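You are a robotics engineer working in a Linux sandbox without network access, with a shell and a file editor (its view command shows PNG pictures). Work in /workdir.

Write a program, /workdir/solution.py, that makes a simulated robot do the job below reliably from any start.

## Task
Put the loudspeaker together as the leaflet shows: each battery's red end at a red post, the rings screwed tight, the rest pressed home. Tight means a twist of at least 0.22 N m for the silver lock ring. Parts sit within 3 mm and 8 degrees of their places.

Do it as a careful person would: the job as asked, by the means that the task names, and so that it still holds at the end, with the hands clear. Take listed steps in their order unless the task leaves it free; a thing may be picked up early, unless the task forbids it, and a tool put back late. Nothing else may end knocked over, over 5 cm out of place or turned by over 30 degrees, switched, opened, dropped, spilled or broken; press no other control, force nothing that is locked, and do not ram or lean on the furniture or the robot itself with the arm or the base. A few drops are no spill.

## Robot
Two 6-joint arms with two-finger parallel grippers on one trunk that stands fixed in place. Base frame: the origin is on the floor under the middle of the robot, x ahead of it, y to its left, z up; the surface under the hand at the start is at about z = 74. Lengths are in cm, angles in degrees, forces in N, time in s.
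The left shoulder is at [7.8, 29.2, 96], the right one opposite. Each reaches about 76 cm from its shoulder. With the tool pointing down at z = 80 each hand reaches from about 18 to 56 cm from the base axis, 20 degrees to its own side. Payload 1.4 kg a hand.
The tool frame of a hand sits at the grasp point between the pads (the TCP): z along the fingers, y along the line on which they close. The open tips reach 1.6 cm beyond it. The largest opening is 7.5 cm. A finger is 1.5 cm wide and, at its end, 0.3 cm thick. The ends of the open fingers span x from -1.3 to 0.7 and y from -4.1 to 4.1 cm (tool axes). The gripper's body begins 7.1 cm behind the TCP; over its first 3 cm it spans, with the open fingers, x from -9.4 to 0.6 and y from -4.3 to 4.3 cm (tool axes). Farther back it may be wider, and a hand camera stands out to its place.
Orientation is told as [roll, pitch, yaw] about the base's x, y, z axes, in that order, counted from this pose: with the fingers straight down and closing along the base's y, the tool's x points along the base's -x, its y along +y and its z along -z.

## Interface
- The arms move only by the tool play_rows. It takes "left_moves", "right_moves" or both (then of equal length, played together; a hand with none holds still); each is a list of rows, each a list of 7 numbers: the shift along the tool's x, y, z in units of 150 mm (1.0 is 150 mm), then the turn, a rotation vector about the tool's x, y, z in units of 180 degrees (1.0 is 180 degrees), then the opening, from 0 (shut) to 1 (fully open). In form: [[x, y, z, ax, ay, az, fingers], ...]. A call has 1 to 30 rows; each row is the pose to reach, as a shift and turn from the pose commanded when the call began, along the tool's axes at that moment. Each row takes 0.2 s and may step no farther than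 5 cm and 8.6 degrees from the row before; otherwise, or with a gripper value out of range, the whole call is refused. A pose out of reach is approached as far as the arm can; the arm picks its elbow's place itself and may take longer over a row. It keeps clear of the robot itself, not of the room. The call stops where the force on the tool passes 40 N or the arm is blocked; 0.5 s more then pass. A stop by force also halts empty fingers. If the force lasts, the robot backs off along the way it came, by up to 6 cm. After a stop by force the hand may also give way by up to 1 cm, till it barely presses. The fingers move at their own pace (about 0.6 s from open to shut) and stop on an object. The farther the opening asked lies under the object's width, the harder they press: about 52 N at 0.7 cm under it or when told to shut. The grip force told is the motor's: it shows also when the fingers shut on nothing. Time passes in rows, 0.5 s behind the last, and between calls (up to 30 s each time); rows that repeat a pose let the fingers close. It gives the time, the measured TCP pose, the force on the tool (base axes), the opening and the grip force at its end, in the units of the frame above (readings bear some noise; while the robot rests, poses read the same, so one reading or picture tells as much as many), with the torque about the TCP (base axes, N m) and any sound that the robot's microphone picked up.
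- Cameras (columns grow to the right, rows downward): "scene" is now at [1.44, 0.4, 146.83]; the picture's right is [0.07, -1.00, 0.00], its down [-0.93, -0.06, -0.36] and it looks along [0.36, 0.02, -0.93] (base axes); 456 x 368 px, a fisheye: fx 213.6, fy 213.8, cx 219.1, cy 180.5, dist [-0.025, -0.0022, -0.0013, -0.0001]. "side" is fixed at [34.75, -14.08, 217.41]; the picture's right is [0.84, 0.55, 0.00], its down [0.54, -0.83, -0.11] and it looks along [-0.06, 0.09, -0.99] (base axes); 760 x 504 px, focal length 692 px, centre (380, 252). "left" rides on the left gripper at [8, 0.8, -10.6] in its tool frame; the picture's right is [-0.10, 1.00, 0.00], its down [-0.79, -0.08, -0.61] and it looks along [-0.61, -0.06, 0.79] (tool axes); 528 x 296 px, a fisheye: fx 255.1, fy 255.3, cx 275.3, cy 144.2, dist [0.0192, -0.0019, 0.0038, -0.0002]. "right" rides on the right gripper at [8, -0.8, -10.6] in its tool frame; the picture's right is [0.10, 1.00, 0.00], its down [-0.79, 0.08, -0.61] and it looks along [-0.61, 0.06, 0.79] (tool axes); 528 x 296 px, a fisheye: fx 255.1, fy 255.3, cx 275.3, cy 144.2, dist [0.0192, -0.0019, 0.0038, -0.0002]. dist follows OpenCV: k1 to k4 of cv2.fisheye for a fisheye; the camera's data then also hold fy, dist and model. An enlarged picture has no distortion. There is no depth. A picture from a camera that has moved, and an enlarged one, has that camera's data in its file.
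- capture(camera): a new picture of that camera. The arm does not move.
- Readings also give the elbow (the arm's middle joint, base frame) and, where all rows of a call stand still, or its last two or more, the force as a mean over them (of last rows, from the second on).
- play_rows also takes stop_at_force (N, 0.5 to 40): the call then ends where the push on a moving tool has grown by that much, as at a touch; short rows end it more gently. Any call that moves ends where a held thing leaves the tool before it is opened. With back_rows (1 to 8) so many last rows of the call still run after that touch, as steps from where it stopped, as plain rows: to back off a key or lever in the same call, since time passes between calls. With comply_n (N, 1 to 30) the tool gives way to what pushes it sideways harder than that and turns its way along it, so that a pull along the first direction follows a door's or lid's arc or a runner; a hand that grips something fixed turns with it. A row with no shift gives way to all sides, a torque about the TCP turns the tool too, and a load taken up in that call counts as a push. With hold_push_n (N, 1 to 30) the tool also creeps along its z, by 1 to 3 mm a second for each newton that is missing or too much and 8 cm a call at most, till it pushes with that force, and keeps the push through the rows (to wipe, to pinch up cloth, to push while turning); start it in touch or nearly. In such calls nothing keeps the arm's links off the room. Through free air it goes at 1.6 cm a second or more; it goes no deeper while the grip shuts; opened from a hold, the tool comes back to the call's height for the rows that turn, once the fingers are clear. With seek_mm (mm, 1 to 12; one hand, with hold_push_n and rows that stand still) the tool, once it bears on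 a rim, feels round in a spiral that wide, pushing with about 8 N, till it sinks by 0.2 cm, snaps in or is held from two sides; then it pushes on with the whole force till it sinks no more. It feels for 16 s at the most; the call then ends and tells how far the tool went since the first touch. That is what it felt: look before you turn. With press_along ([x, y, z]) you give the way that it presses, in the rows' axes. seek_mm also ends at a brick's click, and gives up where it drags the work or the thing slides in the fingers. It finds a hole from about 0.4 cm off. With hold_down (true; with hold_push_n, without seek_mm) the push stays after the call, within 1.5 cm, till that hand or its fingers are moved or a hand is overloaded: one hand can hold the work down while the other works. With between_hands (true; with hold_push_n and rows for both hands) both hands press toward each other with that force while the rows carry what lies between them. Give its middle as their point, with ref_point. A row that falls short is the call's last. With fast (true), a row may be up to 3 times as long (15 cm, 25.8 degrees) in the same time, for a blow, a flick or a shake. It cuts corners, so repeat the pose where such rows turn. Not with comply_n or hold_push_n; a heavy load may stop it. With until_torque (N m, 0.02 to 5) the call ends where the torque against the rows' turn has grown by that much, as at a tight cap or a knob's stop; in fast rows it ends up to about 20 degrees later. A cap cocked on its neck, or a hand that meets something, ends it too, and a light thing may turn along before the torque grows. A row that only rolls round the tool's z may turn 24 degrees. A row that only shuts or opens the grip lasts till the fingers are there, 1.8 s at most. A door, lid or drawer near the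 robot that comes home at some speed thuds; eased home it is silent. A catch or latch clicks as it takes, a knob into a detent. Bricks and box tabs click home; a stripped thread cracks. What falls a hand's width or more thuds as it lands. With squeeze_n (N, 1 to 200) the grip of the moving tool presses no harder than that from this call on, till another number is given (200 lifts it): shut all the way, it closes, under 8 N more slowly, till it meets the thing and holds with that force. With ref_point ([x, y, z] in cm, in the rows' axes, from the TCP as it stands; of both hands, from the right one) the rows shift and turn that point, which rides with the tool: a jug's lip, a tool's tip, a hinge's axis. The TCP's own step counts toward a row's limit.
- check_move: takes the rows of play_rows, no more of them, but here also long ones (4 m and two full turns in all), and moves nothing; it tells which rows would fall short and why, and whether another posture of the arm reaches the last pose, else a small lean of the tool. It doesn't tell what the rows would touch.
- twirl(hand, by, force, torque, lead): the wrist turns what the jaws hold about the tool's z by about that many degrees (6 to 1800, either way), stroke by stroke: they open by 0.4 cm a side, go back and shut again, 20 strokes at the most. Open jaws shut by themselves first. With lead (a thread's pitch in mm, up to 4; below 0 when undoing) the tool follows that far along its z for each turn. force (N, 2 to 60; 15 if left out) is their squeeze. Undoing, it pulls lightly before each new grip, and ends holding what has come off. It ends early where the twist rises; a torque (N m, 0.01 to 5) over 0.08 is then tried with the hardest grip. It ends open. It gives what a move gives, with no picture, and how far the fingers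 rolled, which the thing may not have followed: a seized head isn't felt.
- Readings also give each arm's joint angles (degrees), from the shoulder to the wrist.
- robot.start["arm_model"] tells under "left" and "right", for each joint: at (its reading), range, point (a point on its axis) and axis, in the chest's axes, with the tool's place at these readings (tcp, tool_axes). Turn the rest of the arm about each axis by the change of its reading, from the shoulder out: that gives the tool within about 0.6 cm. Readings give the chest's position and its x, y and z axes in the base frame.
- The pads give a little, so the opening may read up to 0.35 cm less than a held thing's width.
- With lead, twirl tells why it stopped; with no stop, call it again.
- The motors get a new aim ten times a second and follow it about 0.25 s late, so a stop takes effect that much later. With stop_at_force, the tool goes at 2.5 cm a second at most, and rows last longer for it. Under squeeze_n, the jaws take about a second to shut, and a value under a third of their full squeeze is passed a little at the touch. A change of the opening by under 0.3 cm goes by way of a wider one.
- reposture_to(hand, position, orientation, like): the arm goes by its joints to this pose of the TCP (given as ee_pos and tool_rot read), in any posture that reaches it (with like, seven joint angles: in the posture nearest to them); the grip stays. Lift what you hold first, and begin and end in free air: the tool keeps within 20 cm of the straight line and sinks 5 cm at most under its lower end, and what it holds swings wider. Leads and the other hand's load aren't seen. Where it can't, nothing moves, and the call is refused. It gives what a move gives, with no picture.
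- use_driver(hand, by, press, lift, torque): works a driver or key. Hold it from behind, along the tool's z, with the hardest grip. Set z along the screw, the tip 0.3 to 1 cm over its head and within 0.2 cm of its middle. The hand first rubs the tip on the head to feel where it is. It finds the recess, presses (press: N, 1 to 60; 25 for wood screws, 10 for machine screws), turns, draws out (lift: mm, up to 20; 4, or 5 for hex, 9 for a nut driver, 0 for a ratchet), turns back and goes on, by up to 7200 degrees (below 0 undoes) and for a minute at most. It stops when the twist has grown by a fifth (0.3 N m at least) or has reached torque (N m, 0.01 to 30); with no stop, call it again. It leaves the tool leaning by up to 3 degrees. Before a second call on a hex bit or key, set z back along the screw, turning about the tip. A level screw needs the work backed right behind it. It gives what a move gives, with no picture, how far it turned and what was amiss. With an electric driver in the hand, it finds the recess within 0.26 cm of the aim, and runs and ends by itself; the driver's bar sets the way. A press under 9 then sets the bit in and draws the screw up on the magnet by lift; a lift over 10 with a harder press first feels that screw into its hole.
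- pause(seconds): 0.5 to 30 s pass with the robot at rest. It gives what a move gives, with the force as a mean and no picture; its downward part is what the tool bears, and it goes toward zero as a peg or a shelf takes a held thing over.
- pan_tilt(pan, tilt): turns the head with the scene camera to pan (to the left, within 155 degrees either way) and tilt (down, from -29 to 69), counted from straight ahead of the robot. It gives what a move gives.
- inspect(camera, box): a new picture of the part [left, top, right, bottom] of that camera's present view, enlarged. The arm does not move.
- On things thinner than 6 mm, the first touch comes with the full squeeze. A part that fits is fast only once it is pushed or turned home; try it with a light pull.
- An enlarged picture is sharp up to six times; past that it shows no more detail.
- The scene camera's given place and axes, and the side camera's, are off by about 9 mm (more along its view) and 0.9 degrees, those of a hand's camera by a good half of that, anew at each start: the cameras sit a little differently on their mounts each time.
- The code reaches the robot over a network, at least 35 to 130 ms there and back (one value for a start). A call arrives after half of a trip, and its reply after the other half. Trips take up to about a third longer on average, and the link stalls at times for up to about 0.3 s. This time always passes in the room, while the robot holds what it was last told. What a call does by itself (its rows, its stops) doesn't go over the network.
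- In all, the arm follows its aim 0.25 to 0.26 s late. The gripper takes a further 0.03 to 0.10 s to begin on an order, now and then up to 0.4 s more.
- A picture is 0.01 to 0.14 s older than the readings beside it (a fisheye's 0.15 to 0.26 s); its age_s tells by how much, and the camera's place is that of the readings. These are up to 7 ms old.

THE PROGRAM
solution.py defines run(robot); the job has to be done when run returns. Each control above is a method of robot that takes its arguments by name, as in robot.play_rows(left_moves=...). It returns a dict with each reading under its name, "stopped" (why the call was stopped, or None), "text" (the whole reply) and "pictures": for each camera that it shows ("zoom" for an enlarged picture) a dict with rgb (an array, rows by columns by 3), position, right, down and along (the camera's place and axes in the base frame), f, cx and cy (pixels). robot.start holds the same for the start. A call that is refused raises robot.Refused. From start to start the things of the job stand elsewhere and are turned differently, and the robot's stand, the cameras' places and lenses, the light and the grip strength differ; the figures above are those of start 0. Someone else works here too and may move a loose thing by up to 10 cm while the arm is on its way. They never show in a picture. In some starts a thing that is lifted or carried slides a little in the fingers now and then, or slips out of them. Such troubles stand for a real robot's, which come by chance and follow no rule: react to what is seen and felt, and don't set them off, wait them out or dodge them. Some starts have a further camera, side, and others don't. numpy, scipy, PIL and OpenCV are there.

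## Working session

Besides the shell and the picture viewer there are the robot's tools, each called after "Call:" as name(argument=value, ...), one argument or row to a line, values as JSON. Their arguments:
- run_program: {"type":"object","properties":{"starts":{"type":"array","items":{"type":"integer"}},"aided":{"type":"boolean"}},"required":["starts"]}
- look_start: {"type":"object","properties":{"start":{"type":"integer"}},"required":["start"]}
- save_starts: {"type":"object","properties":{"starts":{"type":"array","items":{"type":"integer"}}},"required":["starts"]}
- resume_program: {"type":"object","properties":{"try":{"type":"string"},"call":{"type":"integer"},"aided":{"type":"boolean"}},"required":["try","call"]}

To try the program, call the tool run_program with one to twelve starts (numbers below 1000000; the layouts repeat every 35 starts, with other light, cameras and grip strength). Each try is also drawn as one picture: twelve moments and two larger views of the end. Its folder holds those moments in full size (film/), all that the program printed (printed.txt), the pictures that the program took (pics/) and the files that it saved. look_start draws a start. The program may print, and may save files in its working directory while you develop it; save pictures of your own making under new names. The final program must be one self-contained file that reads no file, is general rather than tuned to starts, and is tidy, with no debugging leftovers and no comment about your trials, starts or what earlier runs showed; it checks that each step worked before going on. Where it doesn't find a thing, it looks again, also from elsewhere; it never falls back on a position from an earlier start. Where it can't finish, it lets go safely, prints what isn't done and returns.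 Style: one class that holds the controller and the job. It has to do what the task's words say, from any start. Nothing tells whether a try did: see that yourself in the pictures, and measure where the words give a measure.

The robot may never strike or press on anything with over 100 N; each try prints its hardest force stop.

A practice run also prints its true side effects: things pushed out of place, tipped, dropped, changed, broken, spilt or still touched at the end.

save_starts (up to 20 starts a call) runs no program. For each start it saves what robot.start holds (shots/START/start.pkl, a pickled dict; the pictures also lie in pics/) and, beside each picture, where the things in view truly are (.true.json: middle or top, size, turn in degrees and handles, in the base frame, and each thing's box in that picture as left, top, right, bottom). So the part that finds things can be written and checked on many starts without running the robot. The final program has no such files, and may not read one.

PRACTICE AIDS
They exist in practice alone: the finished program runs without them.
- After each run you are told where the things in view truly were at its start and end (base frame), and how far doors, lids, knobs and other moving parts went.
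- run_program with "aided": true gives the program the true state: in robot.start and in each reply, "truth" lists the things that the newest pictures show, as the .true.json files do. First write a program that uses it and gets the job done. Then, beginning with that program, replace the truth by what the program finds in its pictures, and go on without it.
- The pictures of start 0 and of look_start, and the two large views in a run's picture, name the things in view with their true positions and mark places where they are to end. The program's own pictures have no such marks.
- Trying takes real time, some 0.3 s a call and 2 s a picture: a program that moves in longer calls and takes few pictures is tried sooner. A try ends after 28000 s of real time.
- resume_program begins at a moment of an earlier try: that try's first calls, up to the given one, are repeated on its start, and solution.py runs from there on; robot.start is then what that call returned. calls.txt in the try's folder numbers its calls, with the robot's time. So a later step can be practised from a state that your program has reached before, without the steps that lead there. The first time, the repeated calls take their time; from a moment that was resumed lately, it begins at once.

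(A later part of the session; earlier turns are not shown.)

Call:
run_program(
  starts=[36,37,38,39,40,42,47,49,51,43,48,44],
  aided=true,
)

```text
start 36: the program ran to its end; ended at 2511 s after 1413 calls; force stops 0; side effects: none; picture: runs/021_start36/film.png
truly, at the start (base frame, cm): blue circuit board middle [39.4, 0.2, 77.9], turned -90.0 degrees; woofer middle [32.2, 10.6, 75.3], turned 110.0 degrees; woofer middle [42.8, -22.5, 76.4], turned -156.0 degrees; purple battery middle [39.4, 8.7, 76.0], turned -90.0 degrees; purple battery middle [33.5, -8.3, 75.5], turned 19.0 degrees; teal baffle middle [47.7, 0.2, 76.1], turned -90.0 degrees; silver lock ring middle [49.2, 27.9, 76.0], turned 123.0 degrees; round grille middle [40.8, 17.9, 75.6], turned 162.0 degrees; copper tweeter middle [32.1, 28.3, 74.9], turned -115.0 degrees; orange bumper middle [67.2, -11.7, 75.6], turned 160.0 degrees; silver lock ring middle [45.4, -34.8, 74.9], turned -68.0 degrees; round grille middle [35.3, -15.4, 75.5], turned 172.0 degrees; copper tweeter middle [66.3, -3.6, 74.9], turned 98.0 degrees; orange bumper middle [61.8, -21.8, 76.7], turned 25.0 degrees; white bass tube middle [69.6, -2.6, 74.9], turned -4.0 degrees; yellow knob middle [53.0, -34.0, 74.7], turned -173.0 degrees
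truly, at the end (base frame, cm): blue circuit board middle [57.2, 0.2, 77.9], turned -90.0 degrees; woofer middle [57.2, 7.3, 78.9], turned 160.0 degrees; woofer middle [57.3, -6.9, 78.9], turned 125.0 degrees; purple battery middle [57.2, 6.8, 76.4], turned -91.0 degrees; purple battery middle [57.2, -6.4, 76.4], turned -90.0 degrees; teal baffle middle [57.2, 0.2, 78.5], turned -90.0 degrees; silver lock ring middle [57.2, 7.3, 79.8], turned 6.0 degrees; round grille middle [57.2, 7.3, 81.0], turned -137.0 degrees; copper tweeter middle [57.2, 3.0, 78.7], turned -112.0 degrees; orange bumper middle [57.2, 11.6, 77.1], turned 90.0 degrees; silver lock ring middle [57.3, -6.9, 79.8], turned -141.0 degrees; round grille middle [57.2, -6.9, 80.9], turned -56.0 degrees; copper tweeter middle [57.2, -2.5, 78.7], turned -15.0 degrees; orange bumper middle [57.2, -11.2, 77.1], turned 90.0 degrees; white bass tube middle [58.6, 0.2, 78.4], turned -68.0 degrees; yellow knob middle [55.8, 0.2, 79.5], turned -162.0 degrees

start 37: the program ran to its end; ended at 2296 s after 1416 calls; force stops 0; side effects: sp baffle is still touched; picture: runs/021_start37/film.png
truly, at the start (base frame, cm): blue circuit board middle [39.4, 5.2, 77.9], turned -90.0 degrees; woofer middle [49.8, 30.7, 76.4], turned 135.0 degrees; woofer middle [31.9, -22.4, 75.7], turned -74.0 degrees; purple battery middle [39.0, 17.8, 76.0], turned 170.0 degrees; purple battery middle [35.9, -0.3, 76.0], turned 176.0 degrees; teal baffle middle [47.7, 5.2, 76.1], turned -90.0 degrees; silver lock ring middle [60.4, 31.3, 76.0], turned -163.0 degrees; round grille middle [35.2, 37.1, 75.1], turned 39.0 degrees; copper tweeter middle [40.0, 29.6, 76.0], turned 105.0 degrees; orange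 bumper middle [57.6, 21.7, 76.7], turned -123.0 degrees; silver lock ring middle [51.0, -28.8, 74.9], turned -174.0 degrees; round grille middle [41.9, -27.3, 74.5], turned 73.0 degrees; copper tweeter middle [34.2, -10.5, 74.9], turned -164.0 degrees; orange bumper middle [53.5, -10.8, 76.7], turned 50.0 degrees; white bass tube middle [49.2, 36.8, 75.1], turned -12.0 degrees; yellow knob middle [36.1, -5.5, 75.8], turned -20.0 degrees
truly, at the end (base frame, cm): blue circuit board middle [60.6, 9.7, 78.4], turned -90.0 degrees; woofer middle [49.8, 30.7, 76.4], turned 135.0 degrees; woofer middle [31.9, -22.4, 75.7], turned -74.0 degrees; purple battery middle [57.3, 11.8, 76.4], turned -91.0 degrees; purple battery middle [57.3, -1.4, 76.4], turned -90.0 degrees; teal baffle middle [57.0, 5.5, 80.0], turned -89.0 degrees; silver lock ring middle [60.4, 31.3, 76.0], turned -163.0 degrees; round grille middle [35.1, 37.2, 75.1], turned 40.0 degrees; copper tweeter middle [40.0, 29.6, 76.0], turned 105.0 degrees; orange bumper middle [57.6, 21.7, 76.7], turned -123.0 degrees; silver lock ring middle [51.1, -28.7, 74.9], turned -174.0 degrees; round grille middle [41.9, -27.3, 74.5], turned 73.0 degrees; copper tweeter middle [34.2, -10.5, 74.9], turned -164.0 degrees; orange bumper middle [52.4, -12.0, 76.7], turned 89.0 degrees; white bass tube middle [49.2, 36.8, 75.1], turned -12.0 degrees; yellow knob middle [36.1, -5.5, 75.8], turned -20.0 degrees

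start 38: the program ran to its end; ended at 2301 s after 1305 calls; force stops 0; side effects: sp baffle is still touched; picture: runs/021_start38/film.png
truly, at the start (base frame, cm): blue circuit board middle [44.4, 0.2, 77.9], turned -90.0 degrees; woofer middle [51.9, 18.1, 76.4], turned -171.0 degrees; woofer middle [60.2, -26.0, 76.4], turned -169.0 degrees; purple battery middle [44.1, 12.3, 76.0], turned -13.0 degrees; purple battery middle [43.8, -15.1, 76.0], turned -56.0 degrees; teal baffle middle [53.1, -1.9, 76.1], turned -85.0 degrees; silver lock ring middle [50.9, 30.6, 76.0], turned 163.0 degrees; round grille middle [41.6, 28.7, 75.4], turned 124.0 degrees; copper tweeter middle [72.7, 28.2, 74.9], turned -159.0 degrees; orange bumper middle [38.5, 19.5, 75.4], turned 180.0 degrees; silver lock ring middle [70.7, -25.0, 75.8], turned -77.0 degrees; round grille middle [39.9, -28.2, 75.2], turned -40.0 degrees; copper tweeter middle [38.5, -9.4, 74.9], turned -154.0 degrees; orange bumper middle [69.5, -8.6, 76.7], turned 138.0 degrees; white bass tube middle [69.0, 8.0, 76.2], turned 127.0 degrees; yellow knob middle [38.5, -15.5, 74.7], turned 115.0 degrees
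truly, at the end (base frame, cm): blue circuit board middle [61.0, -0.3, 78.7], turned -90.0 degrees; woofer middle [51.9, 18.1, 76.4], turned -171.0 degrees; woofer middle [60.2, -26.0, 76.4], turned -169.0 degrees; purple battery middle [62.1, 6.9, 76.4], turned -92.0 degrees; purple battery middle [62.1, -6.3, 76.4], turned -89.0 degrees; teal baffle middle [63.1, 0.5, 79.1], turned -89.0 degrees; silver lock ring middle [50.9, 31.0, 75.8], turned 164.0 degrees; round grille middle [41.2, 29.1, 75.3], turned 124.0 degrees; copper tweeter middle [72.7, 28.2, 74.9], turned -159.0 degrees; orange bumper middle [38.0, 19.5, 75.4], turned -180.0 degrees; silver lock ring middle [71.1, -25.0, 75.7], turned -77.0 degrees; round grille middle [39.7, -28.5, 75.2], turned -41.0 degrees; copper tweeter middle [38.5, -9.4, 74.9], turned -154.0 degrees; orange bumper middle [69.5, -8.6, 76.7], turned 138.0 degrees; white bass tube middle [71.8, 11.0, 75.1], turned 151.0 degrees; yellow knob middle [38.5, -15.5, 74.7], turned 115.0 degrees

start 39: the program ran to its end; ended at 1785 s after 766 calls; force stops 0; side effects: none; picture: runs/021_start39/film.png
truly, at the start (base frame, cm): blue circuit board middle [39.4, 0.2, 77.9], turned -90.0 degrees; woofer middle [45.6, 17.7, 76.4], turned 135.0 degrees; woofer middle [66.8, -24.8, 75.3], turned 97.0 degrees; purple battery middle [31.2, 17.0, 74.9], turned 90.0 degrees; purple battery middle [39.4, -8.3, 76.0], turned -90.0 degrees; teal baffle middle [47.7, 0.2, 76.1], turned -90.0 degrees; silver lock ring middle [50.7, 26.2, 76.0], turned -90.0 degrees; round grille middle [31.4, 31.6, 74.5], turned -103.0 degrees; copper tweeter middle [43.4, 34.0, 74.9], turned -44.0 degrees; orange bumper middle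 [59.2, 24.9, 76.7], turned -150.0 degrees; silver lock ring middle [50.7, -25.8, 76.0], turned -90.0 degrees; round grille middle [36.7, -30.0, 75.2], turned 168.0 degrees; copper tweeter middle [56.6, -24.9, 76.0], turned 179.0 degrees; orange bumper middle [66.4, -13.0, 76.3], turned -117.0 degrees; white bass tube middle [37.3, 7.7, 76.2], turned 51.0 degrees; yellow knob middle [31.4, -8.8, 74.7], turned -30.0 degrees
truly, at the end (base frame, cm): blue circuit board middle [57.2, 0.2, 77.9], turned -90.0 degrees; woofer middle [57.2, 7.3, 78.9], turned -175.0 degrees; woofer middle [57.3, -6.9, 78.9], turned 107.0 degrees; purple battery middle [57.2, 6.8, 76.4], turned -91.0 degrees; purple battery middle [57.2, -6.4, 76.4], turned -91.0 degrees; teal baffle middle [57.2, 0.2, 78.5], turned -90.0 degrees; silver lock ring middle [57.2, 7.3, 79.8], turned -106.0 degrees; round grille middle [57.2, 7.3, 81.0], turned -73.0 degrees; copper tweeter middle [43.4, 34.0, 74.9], turned -44.0 degrees; orange bumper middle [59.2, 24.9, 76.7], turned -150.0 degrees; silver lock ring middle [57.2, -6.9, 79.8], turned -96.0 degrees; round grille middle [58.3, -7.2, 81.3], turned -52.0 degrees; copper tweeter middle [56.6, -24.9, 76.0], turned 179.0 degrees; orange bumper middle [39.3, 22.9, 76.7], turned -61.0 degrees; white bass tube middle [37.3, 7.7, 76.2], turned 51.0 degrees; yellow knob middle [31.4, -8.8, 74.7], turned -30.0 degrees

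start 40: the program ran to its end; ended at 1597 s after 824 calls; force stops 0; side effects: none; picture: runs/021_start40/film.png
truly, at the start (base frame, cm): blue circuit board middle [29.4, -4.8, 77.9], turned -90.0 degrees; woofer middle [58.0, 0.3, 75.7], turned 32.0 degrees; woofer middle [22.7, -15.4, 75.3], turned 71.0 degrees; purple battery middle [27.1, 8.7, 76.0], turned 12.0 degrees; purple battery middle [29.4, -13.3, 76.0], turned -90.0 degrees; teal baffle middle [37.7, -4.8, 76.1], turned -90.0 degrees; silver lock ring middle [37.4, 28.9, 74.9], turned -115.0 degrees; round grille middle [25.1, 27.6, 74.5], turned 54.0 degrees; copper tweeter middle [38.9, 11.3, 76.0], turned -49.0 degrees; orange bumper middle [37.8, 22.4, 76.7], turned 90.0 degrees; silver lock ring middle [41.3, -27.2, 76.0], turned 83.0 degrees; round grille middle [26.9, -24.7, 75.6], turned -144.0 degrees; copper tweeter middle [30.0, -32.7, 76.0], turned 93.0 degrees; orange bumper middle [57.3, -21.7, 74.8], turned -166.0 degrees; white bass tube middle [29.7, 13.0, 76.2], turned 129.0 degrees; yellow knob middle [22.6, -31.7, 74.7], turned 48.0 degrees
truly, at the end (base frame, cm): blue circuit board middle [47.2, -4.8, 77.9], turned -89.0 degrees; woofer middle [47.2, -11.9, 78.9], turned 22.0 degrees; woofer middle [47.2, 2.4, 78.9], turned 119.0 degrees; purple battery middle [47.2, -11.4, 76.4], turned -91.0 degrees; purple battery middle [47.2, 1.8, 76.5], turned -92.0 degrees; teal baffle middle [47.2, -4.8, 78.5], turned -90.0 degrees; silver lock ring middle [47.2, 2.3, 79.8], turned -53.0 degrees; round grille middle [47.2, 2.3, 81.0], turned -17.0 degrees; copper tweeter middle [47.2, -2.0, 78.7], turned 0.0 degrees; orange bumper middle [47.3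, 6.6, 77.1], turned 90.0 degrees; silver lock ring middle [47.2, -11.9, 79.8], turned -21.0 degrees; round grille middle [47.2, -11.9, 81.0], turned 127.0 degrees; copper tweeter middle [47.2, -7.5, 78.7], turned 114.0 degrees; orange bumper middle [47.2, -16.2, 77.1], turned 90.0 degrees; white bass tube middle [48.6, -4.8, 78.4], turned 138.0 degrees; yellow knob middle [45.8, -4.8, 79.5], turned 159.0 degrees

start 42: the program ran to its end; ended at 2072 s after 914 calls; force stops 0; side effects: none; picture: runs/021_start42/film.png
truly, at the start (base frame, cm): blue circuit board middle [24.4, 0.2, 77.9], turned -90.0 degrees; woofer middle [28.8, 35.1, 75.3], turned -29.0 degrees; woofer middle [53.1, -14.6, 75.7], turned 68.0 degrees; purple battery middle [24.5, 13.8, 76.0], turned 151.0 degrees; purple battery middle [24.4, -8.3, 76.0], turned -90.0 degrees; teal baffle middle [32.7, 0.2, 76.1], turned -90.0 degrees; silver lock ring middle [35.7, 26.2, 76.0], turned -90.0 degrees; round grille middle [19.9, 24.0, 75.3], turned -120.0 degrees; copper tweeter middle [27.9, 22.9, 76.0], turned 6.0 degrees; orange bumper middle [49.2, -7.2, 76.7], turned 35.0 degrees; silver lock ring middle [33.0, -28.0, 76.0], turned -124.0 degrees; round grille middle [19.8, -20.4, 75.3], turned 135.0 degrees; copper tweeter middle [28.1, -14.4, 76.0], turned 37.0 degrees; orange bumper middle [23.1, -28.3, 76.7], turned 110.0 degrees; white bass tube middle [41.9, 20.0, 76.2], turned -45.0 degrees; yellow knob middle [37.1, -14.7, 75.8], turned -162.0 degrees
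truly, at the end (base frame, cm): blue circuit board middle [42.2, 0.2, 77.9], turned -90.0 degrees; woofer middle [42.2, 7.3, 78.9], turned -98.0 degrees; woofer middle [42.2, -6.9, 78.9], turned 22.0 degrees; purple battery middle [42.2, -6.4, 76.4], turned -90.0 degrees; purple battery middle [42.2, 6.8, 76.4], turned -90.0 degrees; teal baffle middle [42.2, 0.2, 78.5], turned -90.0 degrees; silver lock ring middle [42.2, 7.3, 79.8], turned -142.0 degrees; round grille middle [19.7, 24.0, 75.3], turned -120.0 degrees; copper tweeter middle [27.9, 22.9, 76.0], turned 6.0 degrees; orange bumper middle [49.2, -7.2, 76.7], turned 35.0 degrees; silver lock ring middle [42.2, -6.9, 79.8], turned -86.0 degrees; round grille middle [42.2, 7.3, 81.0], turned -75.0 degrees; copper tweeter middle [28.1, -14.4, 76.0], turned 37.0 degrees; orange bumper middle [23.1, -28.3, 76.7], turned 110.0 degrees; white bass tube middle [41.9, 20.0, 76.2], turned -45.0 degrees; yellow knob middle [37.1, -14.7, 75.8], turned -162.0 degrees

start 47: the program ran to its end; ended at 900 s after 267 calls; force stops 0; side effects: none; picture: runs/021_start47/film.png
truly, at the start (base frame, cm): blue circuit board middle [29.4, 5.2, 77.9], turned -90.0 degrees; woofer middle [23.6, 22.7, 75.3], turned 138.0 degrees; woofer middle [54.4, 3.6, 76.4], turned 167.0 degrees; purple battery middle [23.2, 12.6, 74.9], turned -76.0 degrees; purple battery middle [21.8, -3.4, 74.9], turned -143.0 degrees; teal baffle middle [37.7, 5.2, 76.1], turned -90.0 degrees; silver lock ring middle [39.6, 32.8, 76.0], turned -143.0 degrees; round grille middle [25.1, 31.9, 75.4], turned -164.0 degrees; copper tweeter middle [29.1, 39.2, 74.9], turned -24.0 degrees; orange bumper middle [52.2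, 28.0, 76.7], turned 39.0 degrees; silver lock ring middle [33.4, -22.6, 76.0], turned 9.0 degrees; round grille middle [24.9, -18.5, 75.3], turned -130.0 degrees; copper tweeter middle [26.3, -24.6, 76.0], turned -100.0 degrees; orange bumper middle [38.4, -9.5, 76.7], turned -16.0 degrees; white bass tube middle [57.4, 20.3, 74.9], turned -90.0 degrees; yellow knob middle [57.2, -9.3, 74.7], turned -47.0 degrees
truly, at the end (base frame, cm): blue circuit board middle [29.4, 5.2, 77.9], turned -90.0 degrees; woofer middle [23.6, 22.7, 75.3], turned 138.0 degrees; woofer middle [54.4, 3.6, 76.4], turned 167.0 degrees; purple battery middle [47.2, 11.9, 76.4], turned -91.0 degrees; purple battery middle [21.8, -3.4, 74.9], turned -143.0 degrees; teal baffle middle [37.7, 5.2, 76.1], turned -90.0 degrees; silver lock ring middle [39.6, 32.8, 76.0], turned -143.0 degrees; round grille middle [25.0, 31.9, 75.4], turned -164.0 degrees; copper tweeter middle [29.1, 39.2, 74.9], turned -24.0 degrees; orange bumper middle [52.2, 28.0, 76.7], turned 39.0 degrees; silver lock ring middle [33.4, -22.6, 76.0], turned 9.0 degrees; round grille middle [24.8, -18.5, 75.3], turned -131.0 degrees; copper tweeter middle [26.3, -24.6, 76.0], turned -100.0 degrees; orange bumper middle [38.4, -9.5, 76.7], turned -16.0 degrees; white bass tube middle [57.4, 20.3, 74.9], turned -90.0 degrees; yellow knob middle [57.2, -9.3, 74.7], turned -47.0 degrees

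start 49: the program ran to its end; ended at 1772 s after 937 calls; force stops 0; side effects: none; picture: runs/021_start49/film.png
truly, at the start (base frame, cm): blue circuit board middle [39.4, -4.8, 77.9], turned -90.0 degrees; woofer middle [40.3, 20.1, 76.4], turned 131.0 degrees; woofer middle [49.3, -32.3, 76.4], turned 94.0 degrees; purple battery middle [31.3, -0.7, 74.9], turned -85.0 degrees; purple battery middle [40.0, -19.6, 76.0], turned 139.0 degrees; teal baffle middle [47.7, -4.8, 76.1], turned -90.0 degrees; silver lock ring middle [50.7, 21.2, 76.0], turned -90.0 degrees; round grille middle [32.1, 11.4, 74.5], turned 6.0 degrees; copper tweeter middle [45.5, 29.5, 74.9], turned -56.0 degrees; orange bumper middle [52.4, 13.1, 76.7], turned -38.0 degrees; silver lock ring middle [44.5, -40.7, 74.9], turned -139.0 degrees; round grille middle [58.4, -22.9, 75.6], turned -63.0 degrees; copper tweeter middle [64.0, -12.6, 76.0], turned -138.0 degrees; orange bumper middle [68.3, -25.0, 74.8], turned -130.0 degrees; white bass tube middle [51.9, 26.8, 75.1], turned 135.0 degrees; yellow knob middle [60.0, -33.2, 75.8], turned -176.0 degrees
truly, at the end (base frame, cm): blue circuit board middle [57.2, -4.8, 77.9], turned -89.0 degrees; woofer middle [57.2, 2.3, 78.9], turned 80.0 degrees; woofer middle [57.3, -11.9, 78.9], turned 172.0 degrees; purple battery middle [57.2, 1.8, 76.4], turned -91.0 degrees; purple battery middle [57.2, -11.4, 76.5], turned -91.0 degrees; teal baffle middle [57.2, -4.8, 78.5], turned -90.0 degrees; silver lock ring middle [57.2, 2.3, 79.8], turned -166.0 degrees; round grille middle [57.2, 2.3, 81.0], turned 88.0 degrees; copper tweeter middle [57.2, -7.6, 78.7], turned -45.0 degrees; orange bumper middle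 [57.3, 6.6, 77.1], turned -90.0 degrees; silver lock ring middle [57.2, -11.9, 79.8], turned -170.0 degrees; round grille middle [57.2, -11.9, 81.0], turned -110.0 degrees; copper tweeter middle [57.2, -2.1, 78.7], turned -88.0 degrees; orange bumper middle [57.2, -16.2, 77.1], turned 89.0 degrees; white bass tube middle [58.6, -4.8, 78.4], turned 44.0 degrees; yellow knob middle [55.8, -4.9, 79.5], turned -4.0 degrees

start 51: the program ran to its end; ended at 2038 s after 1127 calls; force stops 0; side effects: none; picture: runs/021_start51/film.png
truly, at the start (base frame, cm): blue circuit board middle [29.4, -4.8, 77.9], turned -90.0 degrees; woofer middle [40.2, 16.3, 76.4], turned 52.0 degrees; woofer middle [57.1, -32.4, 75.3], turned 86.0 degrees; purple battery middle [23.1, 11.2, 75.5], turned -29.0 degrees; purple battery middle [23.1, -10.8, 75.5], turned -169.0 degrees; teal baffle middle [38.4, -7.7, 76.1], turned -97.0 degrees; silver lock ring middle [49.8, 19.5, 76.0], turned 16.0 degrees; round grille middle [28.9, 25.1, 75.6], turned 28.0 degrees; copper tweeter middle [22.0, -5.7, 74.9], turned -51.0 degrees; orange bumper middle [57.4, -2.1, 74.8], turned 20.0 degrees; silver lock ring middle [40.7, -30.8, 76.0], turned -90.0 degrees; round grille middle [24.2, -16.6, 75.2], turned 78.0 degrees; copper tweeter middle [23.2, 0.5, 74.9], turned 94.0 degrees; orange bumper middle [32.4, -37.4, 74.8], turned -90.0 degrees; white bass tube middle [56.2, 17.5, 75.1], turned 3.0 degrees; yellow knob middle [26.8, -37.1, 74.9], turned -177.0 degrees
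truly, at the end (base frame, cm): blue circuit board middle [47.2, -4.8, 77.9], turned -90.0 degrees; woofer middle [47.2, 2.3, 78.9], turned -8.0 degrees; woofer middle [47.3, -11.9, 78.9], turned -6.0 degrees; purple battery middle [47.2, -11.4, 76.4], turned -89.0 degrees; purple battery middle [47.2, 1.8, 76.4], turned -88.0 degrees; teal baffle middle [47.2, -4.8, 78.5], turned -90.0 degrees; silver lock ring middle [47.2, 2.3, 79.8], turned -67.0 degrees; round grille middle [47.2, 2.3, 81.0], turned -32.0 degrees; copper tweeter middle [47.2, -7.6, 78.7], turned 7.0 degrees; orange bumper middle [47.2, 6.6, 77.1], turned 91.0 degrees; silver lock ring middle [47.2, -11.9, 79.8], turned -180.0 degrees; round grille middle [47.2, -11.9, 81.0], turned -97.0 degrees; copper tweeter middle [47.2, -2.1, 78.7], turned 43.0 degrees; orange bumper middle [47.2, -16.2, 77.1], turned -90.0 degrees; white bass tube middle [48.6, -4.8, 78.4], turned -59.0 degrees; yellow knob middle [45.8, -4.8, 79.5], turned -33.0 degrees

start 43: the program ran to its end; ended at 1588 s after 892 calls; force stops 0; side effects: none; picture: runs/021_start43/film.png
truly, at the start (base frame, cm): blue circuit board middle [39.4, 5.2, 77.9], turned -90.0 degrees; woofer middle [64.3, 12.6, 76.4], turned 103.0 degrees; woofer middle [33.7, -11.9, 75.3], turned 0.0 degrees; purple battery middle [39.5, 20.1, 76.0], turned 68.0 degrees; purple battery middle [33.8, -4.2, 75.5], turned 147.0 degrees; teal baffle middle [47.7, 5.2, 76.1], turned -90.0 degrees; silver lock ring middle [52.5, 28.7, 76.0], turned 43.0 degrees; round grille middle [41.7, 34.3, 75.6], turned 176.0 degrees; copper tweeter middle [34.6, 10.9, 75.0], turned 109.0 degrees; orange bumper middle [63.1, 27.9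, 76.7], turned -12.0 degrees; silver lock ring middle [46.3, -27.6, 75.5], turned 180.0 degrees; round grille middle [64.3, -4.1, 75.6], turned -81.0 degrees; copper tweeter middle [47.8, -15.4, 76.0], turned 14.0 degrees; orange bumper middle [33.8, -19.6, 76.3], turned 93.0 degrees; white bass tube middle [34.8, 28.5, 75.1], turned 100.0 degrees; yellow knob middle [39.0, -11.2, 75.8], turned 89.0 degrees
truly, at the end (base frame, cm): blue circuit board middle [57.2, 5.2, 77.9], turned -90.0 degrees; woofer middle [57.2, -1.9, 78.9], turned 87.0 degrees; woofer middle [57.2, 12.3, 78.9], turned 38.0 degrees; purple battery middle [57.2, -1.4, 76.4], turned -89.0 degrees; purple battery middle [57.2, 11.8, 76.4], turned -90.0 degrees; teal baffle middle [57.2, 5.2, 78.5], turned -90.0 degrees; silver lock ring middle [57.2, 12.3, 79.8], turned 50.0 degrees; round grille middle [57.2, 12.3, 81.0], turned -138.0 degrees; copper tweeter middle [57.2, 8.0, 78.8], turned 32.0 degrees; orange bumper middle [57.2, 16.6, 77.1], turned -90.0 degrees; silver lock ring middle [57.2, -1.9, 79.8], turned 116.0 degrees; round grille middle [57.2, -1.9, 81.0], turned -85.0 degrees; copper tweeter middle [57.2, 2.5, 78.7], turned 4.0 degrees; orange bumper middle [57.2, -6.2, 77.1], turned 90.0 degrees; white bass tube middle [58.6, 5.2, 78.4], turned 152.0 degrees; yellow knob middle [55.8, 5.2, 79.5], turned 52.0 degrees

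start 48: the program ran to its end; ended at 1604 s after 941 calls; force stops 1, the hardest at 40 N; side effects: none; picture: runs/021_start48/film.png
truly, at the start (base frame, cm): blue circuit board middle [44.4, 10.2, 77.9], turned -90.0 degrees; woofer middle [43.6, 33.0, 76.4], turned 176.0 degrees; woofer middle [71.7, 20.7, 75.3], turned -97.0 degrees; purple battery middle [42.9, 23.3, 76.0], turned -59.0 degrees; purple battery middle [38.8, -0.9, 75.6], turned -6.0 degrees; teal baffle middle [52.7, 10.2, 76.1], turned -90.0 degrees; silver lock ring middle [55.1, 43.3, 74.9], turned -124.0 degrees; round grille middle [37.9, 13.7, 74.5], turned 91.0 degrees; copper tweeter middle [47.8, 45.0, 74.9], turned 71.0 degrees; orange bumper middle [73.1, 36.0, 75.6], turned -39.0 degrees; silver lock ring middle [58.9, -8.5, 76.0], turned -35.0 degrees; round grille middle [44.3, -22.3, 74.5], turned 14.0 degrees; copper tweeter middle [50.0, -23.3, 74.9], turned -106.0 degrees; orange bumper middle [49.6, -8.7, 76.7], turned -144.0 degrees; white bass tube middle [54.9, 33.3, 76.2], turned 47.0 degrees; yellow knob middle [55.7, -16.3, 75.8], turned 2.0 degrees
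truly, at the end (base frame, cm): blue circuit board middle [62.3, 10.3, 77.9], turned -91.0 degrees; woofer middle [62.2, 17.4, 78.9], turned -158.0 degrees; woofer middle [62.2, 3.2, 78.9], turned -87.0 degrees; purple battery middle [62.3, 3.7, 76.4], turned -91.0 degrees; purple battery middle [62.3, 16.9, 76.4], turned -91.0 degrees; teal baffle middle [62.3, 10.3, 78.5], turned -90.0 degrees; silver lock ring middle [62.3, 17.4, 79.8], turned 143.0 degrees; round grille middle [62.3, 17.4, 81.0], turned 48.0 degrees; copper tweeter middle [62.3, 7.5, 78.7], turned 72.0 degrees; orange bumper middle [62.3, -1.1, 77.1], turned -90.0 degrees; silver lock ring middle [62.2, 3.2, 79.8], turned -73.0 degrees; round grille middle [62.2, 3.2, 81.0], turned 3.0 degrees; copper tweeter middle [62.3, 13.0, 78.7], turned -34.0 degrees; orange bumper middle [62.3, 21.7, 77.1], turned -90.0 degrees; white bass tube middle [63.7, 10.2, 78.4], turned 98.0 degrees; yellow knob middle [60.9, 10.3, 79.5], turned 33.0 degrees

start 44: the program ran to its end; ended at 1698 s after 897 calls; force stops 0; side effects: none; picture: runs/021_start44/film.png
truly, at the start (base frame, cm): blue circuit board middle [34.4, 5.2, 77.9], turned -90.0 degrees; woofer middle [27.8, 11.1, 75.3], turned -85.0 degrees; woofer middle [42.4, -7.5, 76.4], turned -6.0 degrees; purple battery middle [34.4, 13.7, 76.0], turned -90.0 degrees; purple battery middle [33.7, -9.6, 76.0], turned -56.0 degrees; teal baffle middle [44.6, 8.0, 76.1], turned 92.0 degrees; silver lock ring middle [36.4, 31.7, 76.0], turned -74.0 degrees; round grille middle [40.4, 23.2, 75.6], turned 119.0 degrees; copper tweeter middle [57.7, 27.9, 76.0], turned 84.0 degrees; orange bumper middle [44.1, 38.4, 75.6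], turned 158.0 degrees; silver lock ring middle [46.8, -30.6, 74.9], turned -179.0 degrees; round grille middle [33.4, -23.1, 75.6], turned 57.0 degrees; copper tweeter middle [51.8, -20.3, 76.0], turned 117.0 degrees; orange bumper middle [61.0, -14.9, 76.3], turned -50.0 degrees; white bass tube middle [62.4, 15.4, 75.1], turned 96.0 degrees; yellow knob middle [61.8, 0.8, 74.7], turned 117.0 degrees
truly, at the end (base frame, cm): blue circuit board middle [52.2, 5.2, 77.9], turned -90.0 degrees; woofer middle [52.2, -1.8, 78.9], turned -22.0 degrees; woofer middle [52.2, 12.4, 78.9], turned 22.0 degrees; purple battery middle [52.2, 11.9, 76.5], turned -90.0 degrees; purple battery middle [52.2, -1.3, 76.4], turned -90.0 degrees; teal baffle middle [52.2, 5.3, 78.5], turned -90.0 degrees; silver lock ring middle [52.2, 12.4, 79.8], turned -59.0 degrees; round grille middle [52.2, 12.4, 81.0], turned -82.0 degrees; copper tweeter middle [52.2, 2.5, 78.7], turned 64.0 degrees; orange bumper middle [52.2, 16.7, 77.1], turned 90.0 degrees; silver lock ring middle [52.2, -1.8, 79.8], turned 164.0 degrees; round grille middle [52.2, -1.8, 81.0], turned -4.0 degrees; copper tweeter middle [52.2, 8.0, 78.7], turned 176.0 degrees; orange bumper middle [52.2, -6.1, 77.1], turned -90.0 degrees; white bass tube middle [53.6, 5.3, 78.4], turned 116.0 degrees; yellow knob middle [50.8, 5.2, 79.5], turned 88.0 degrees
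```

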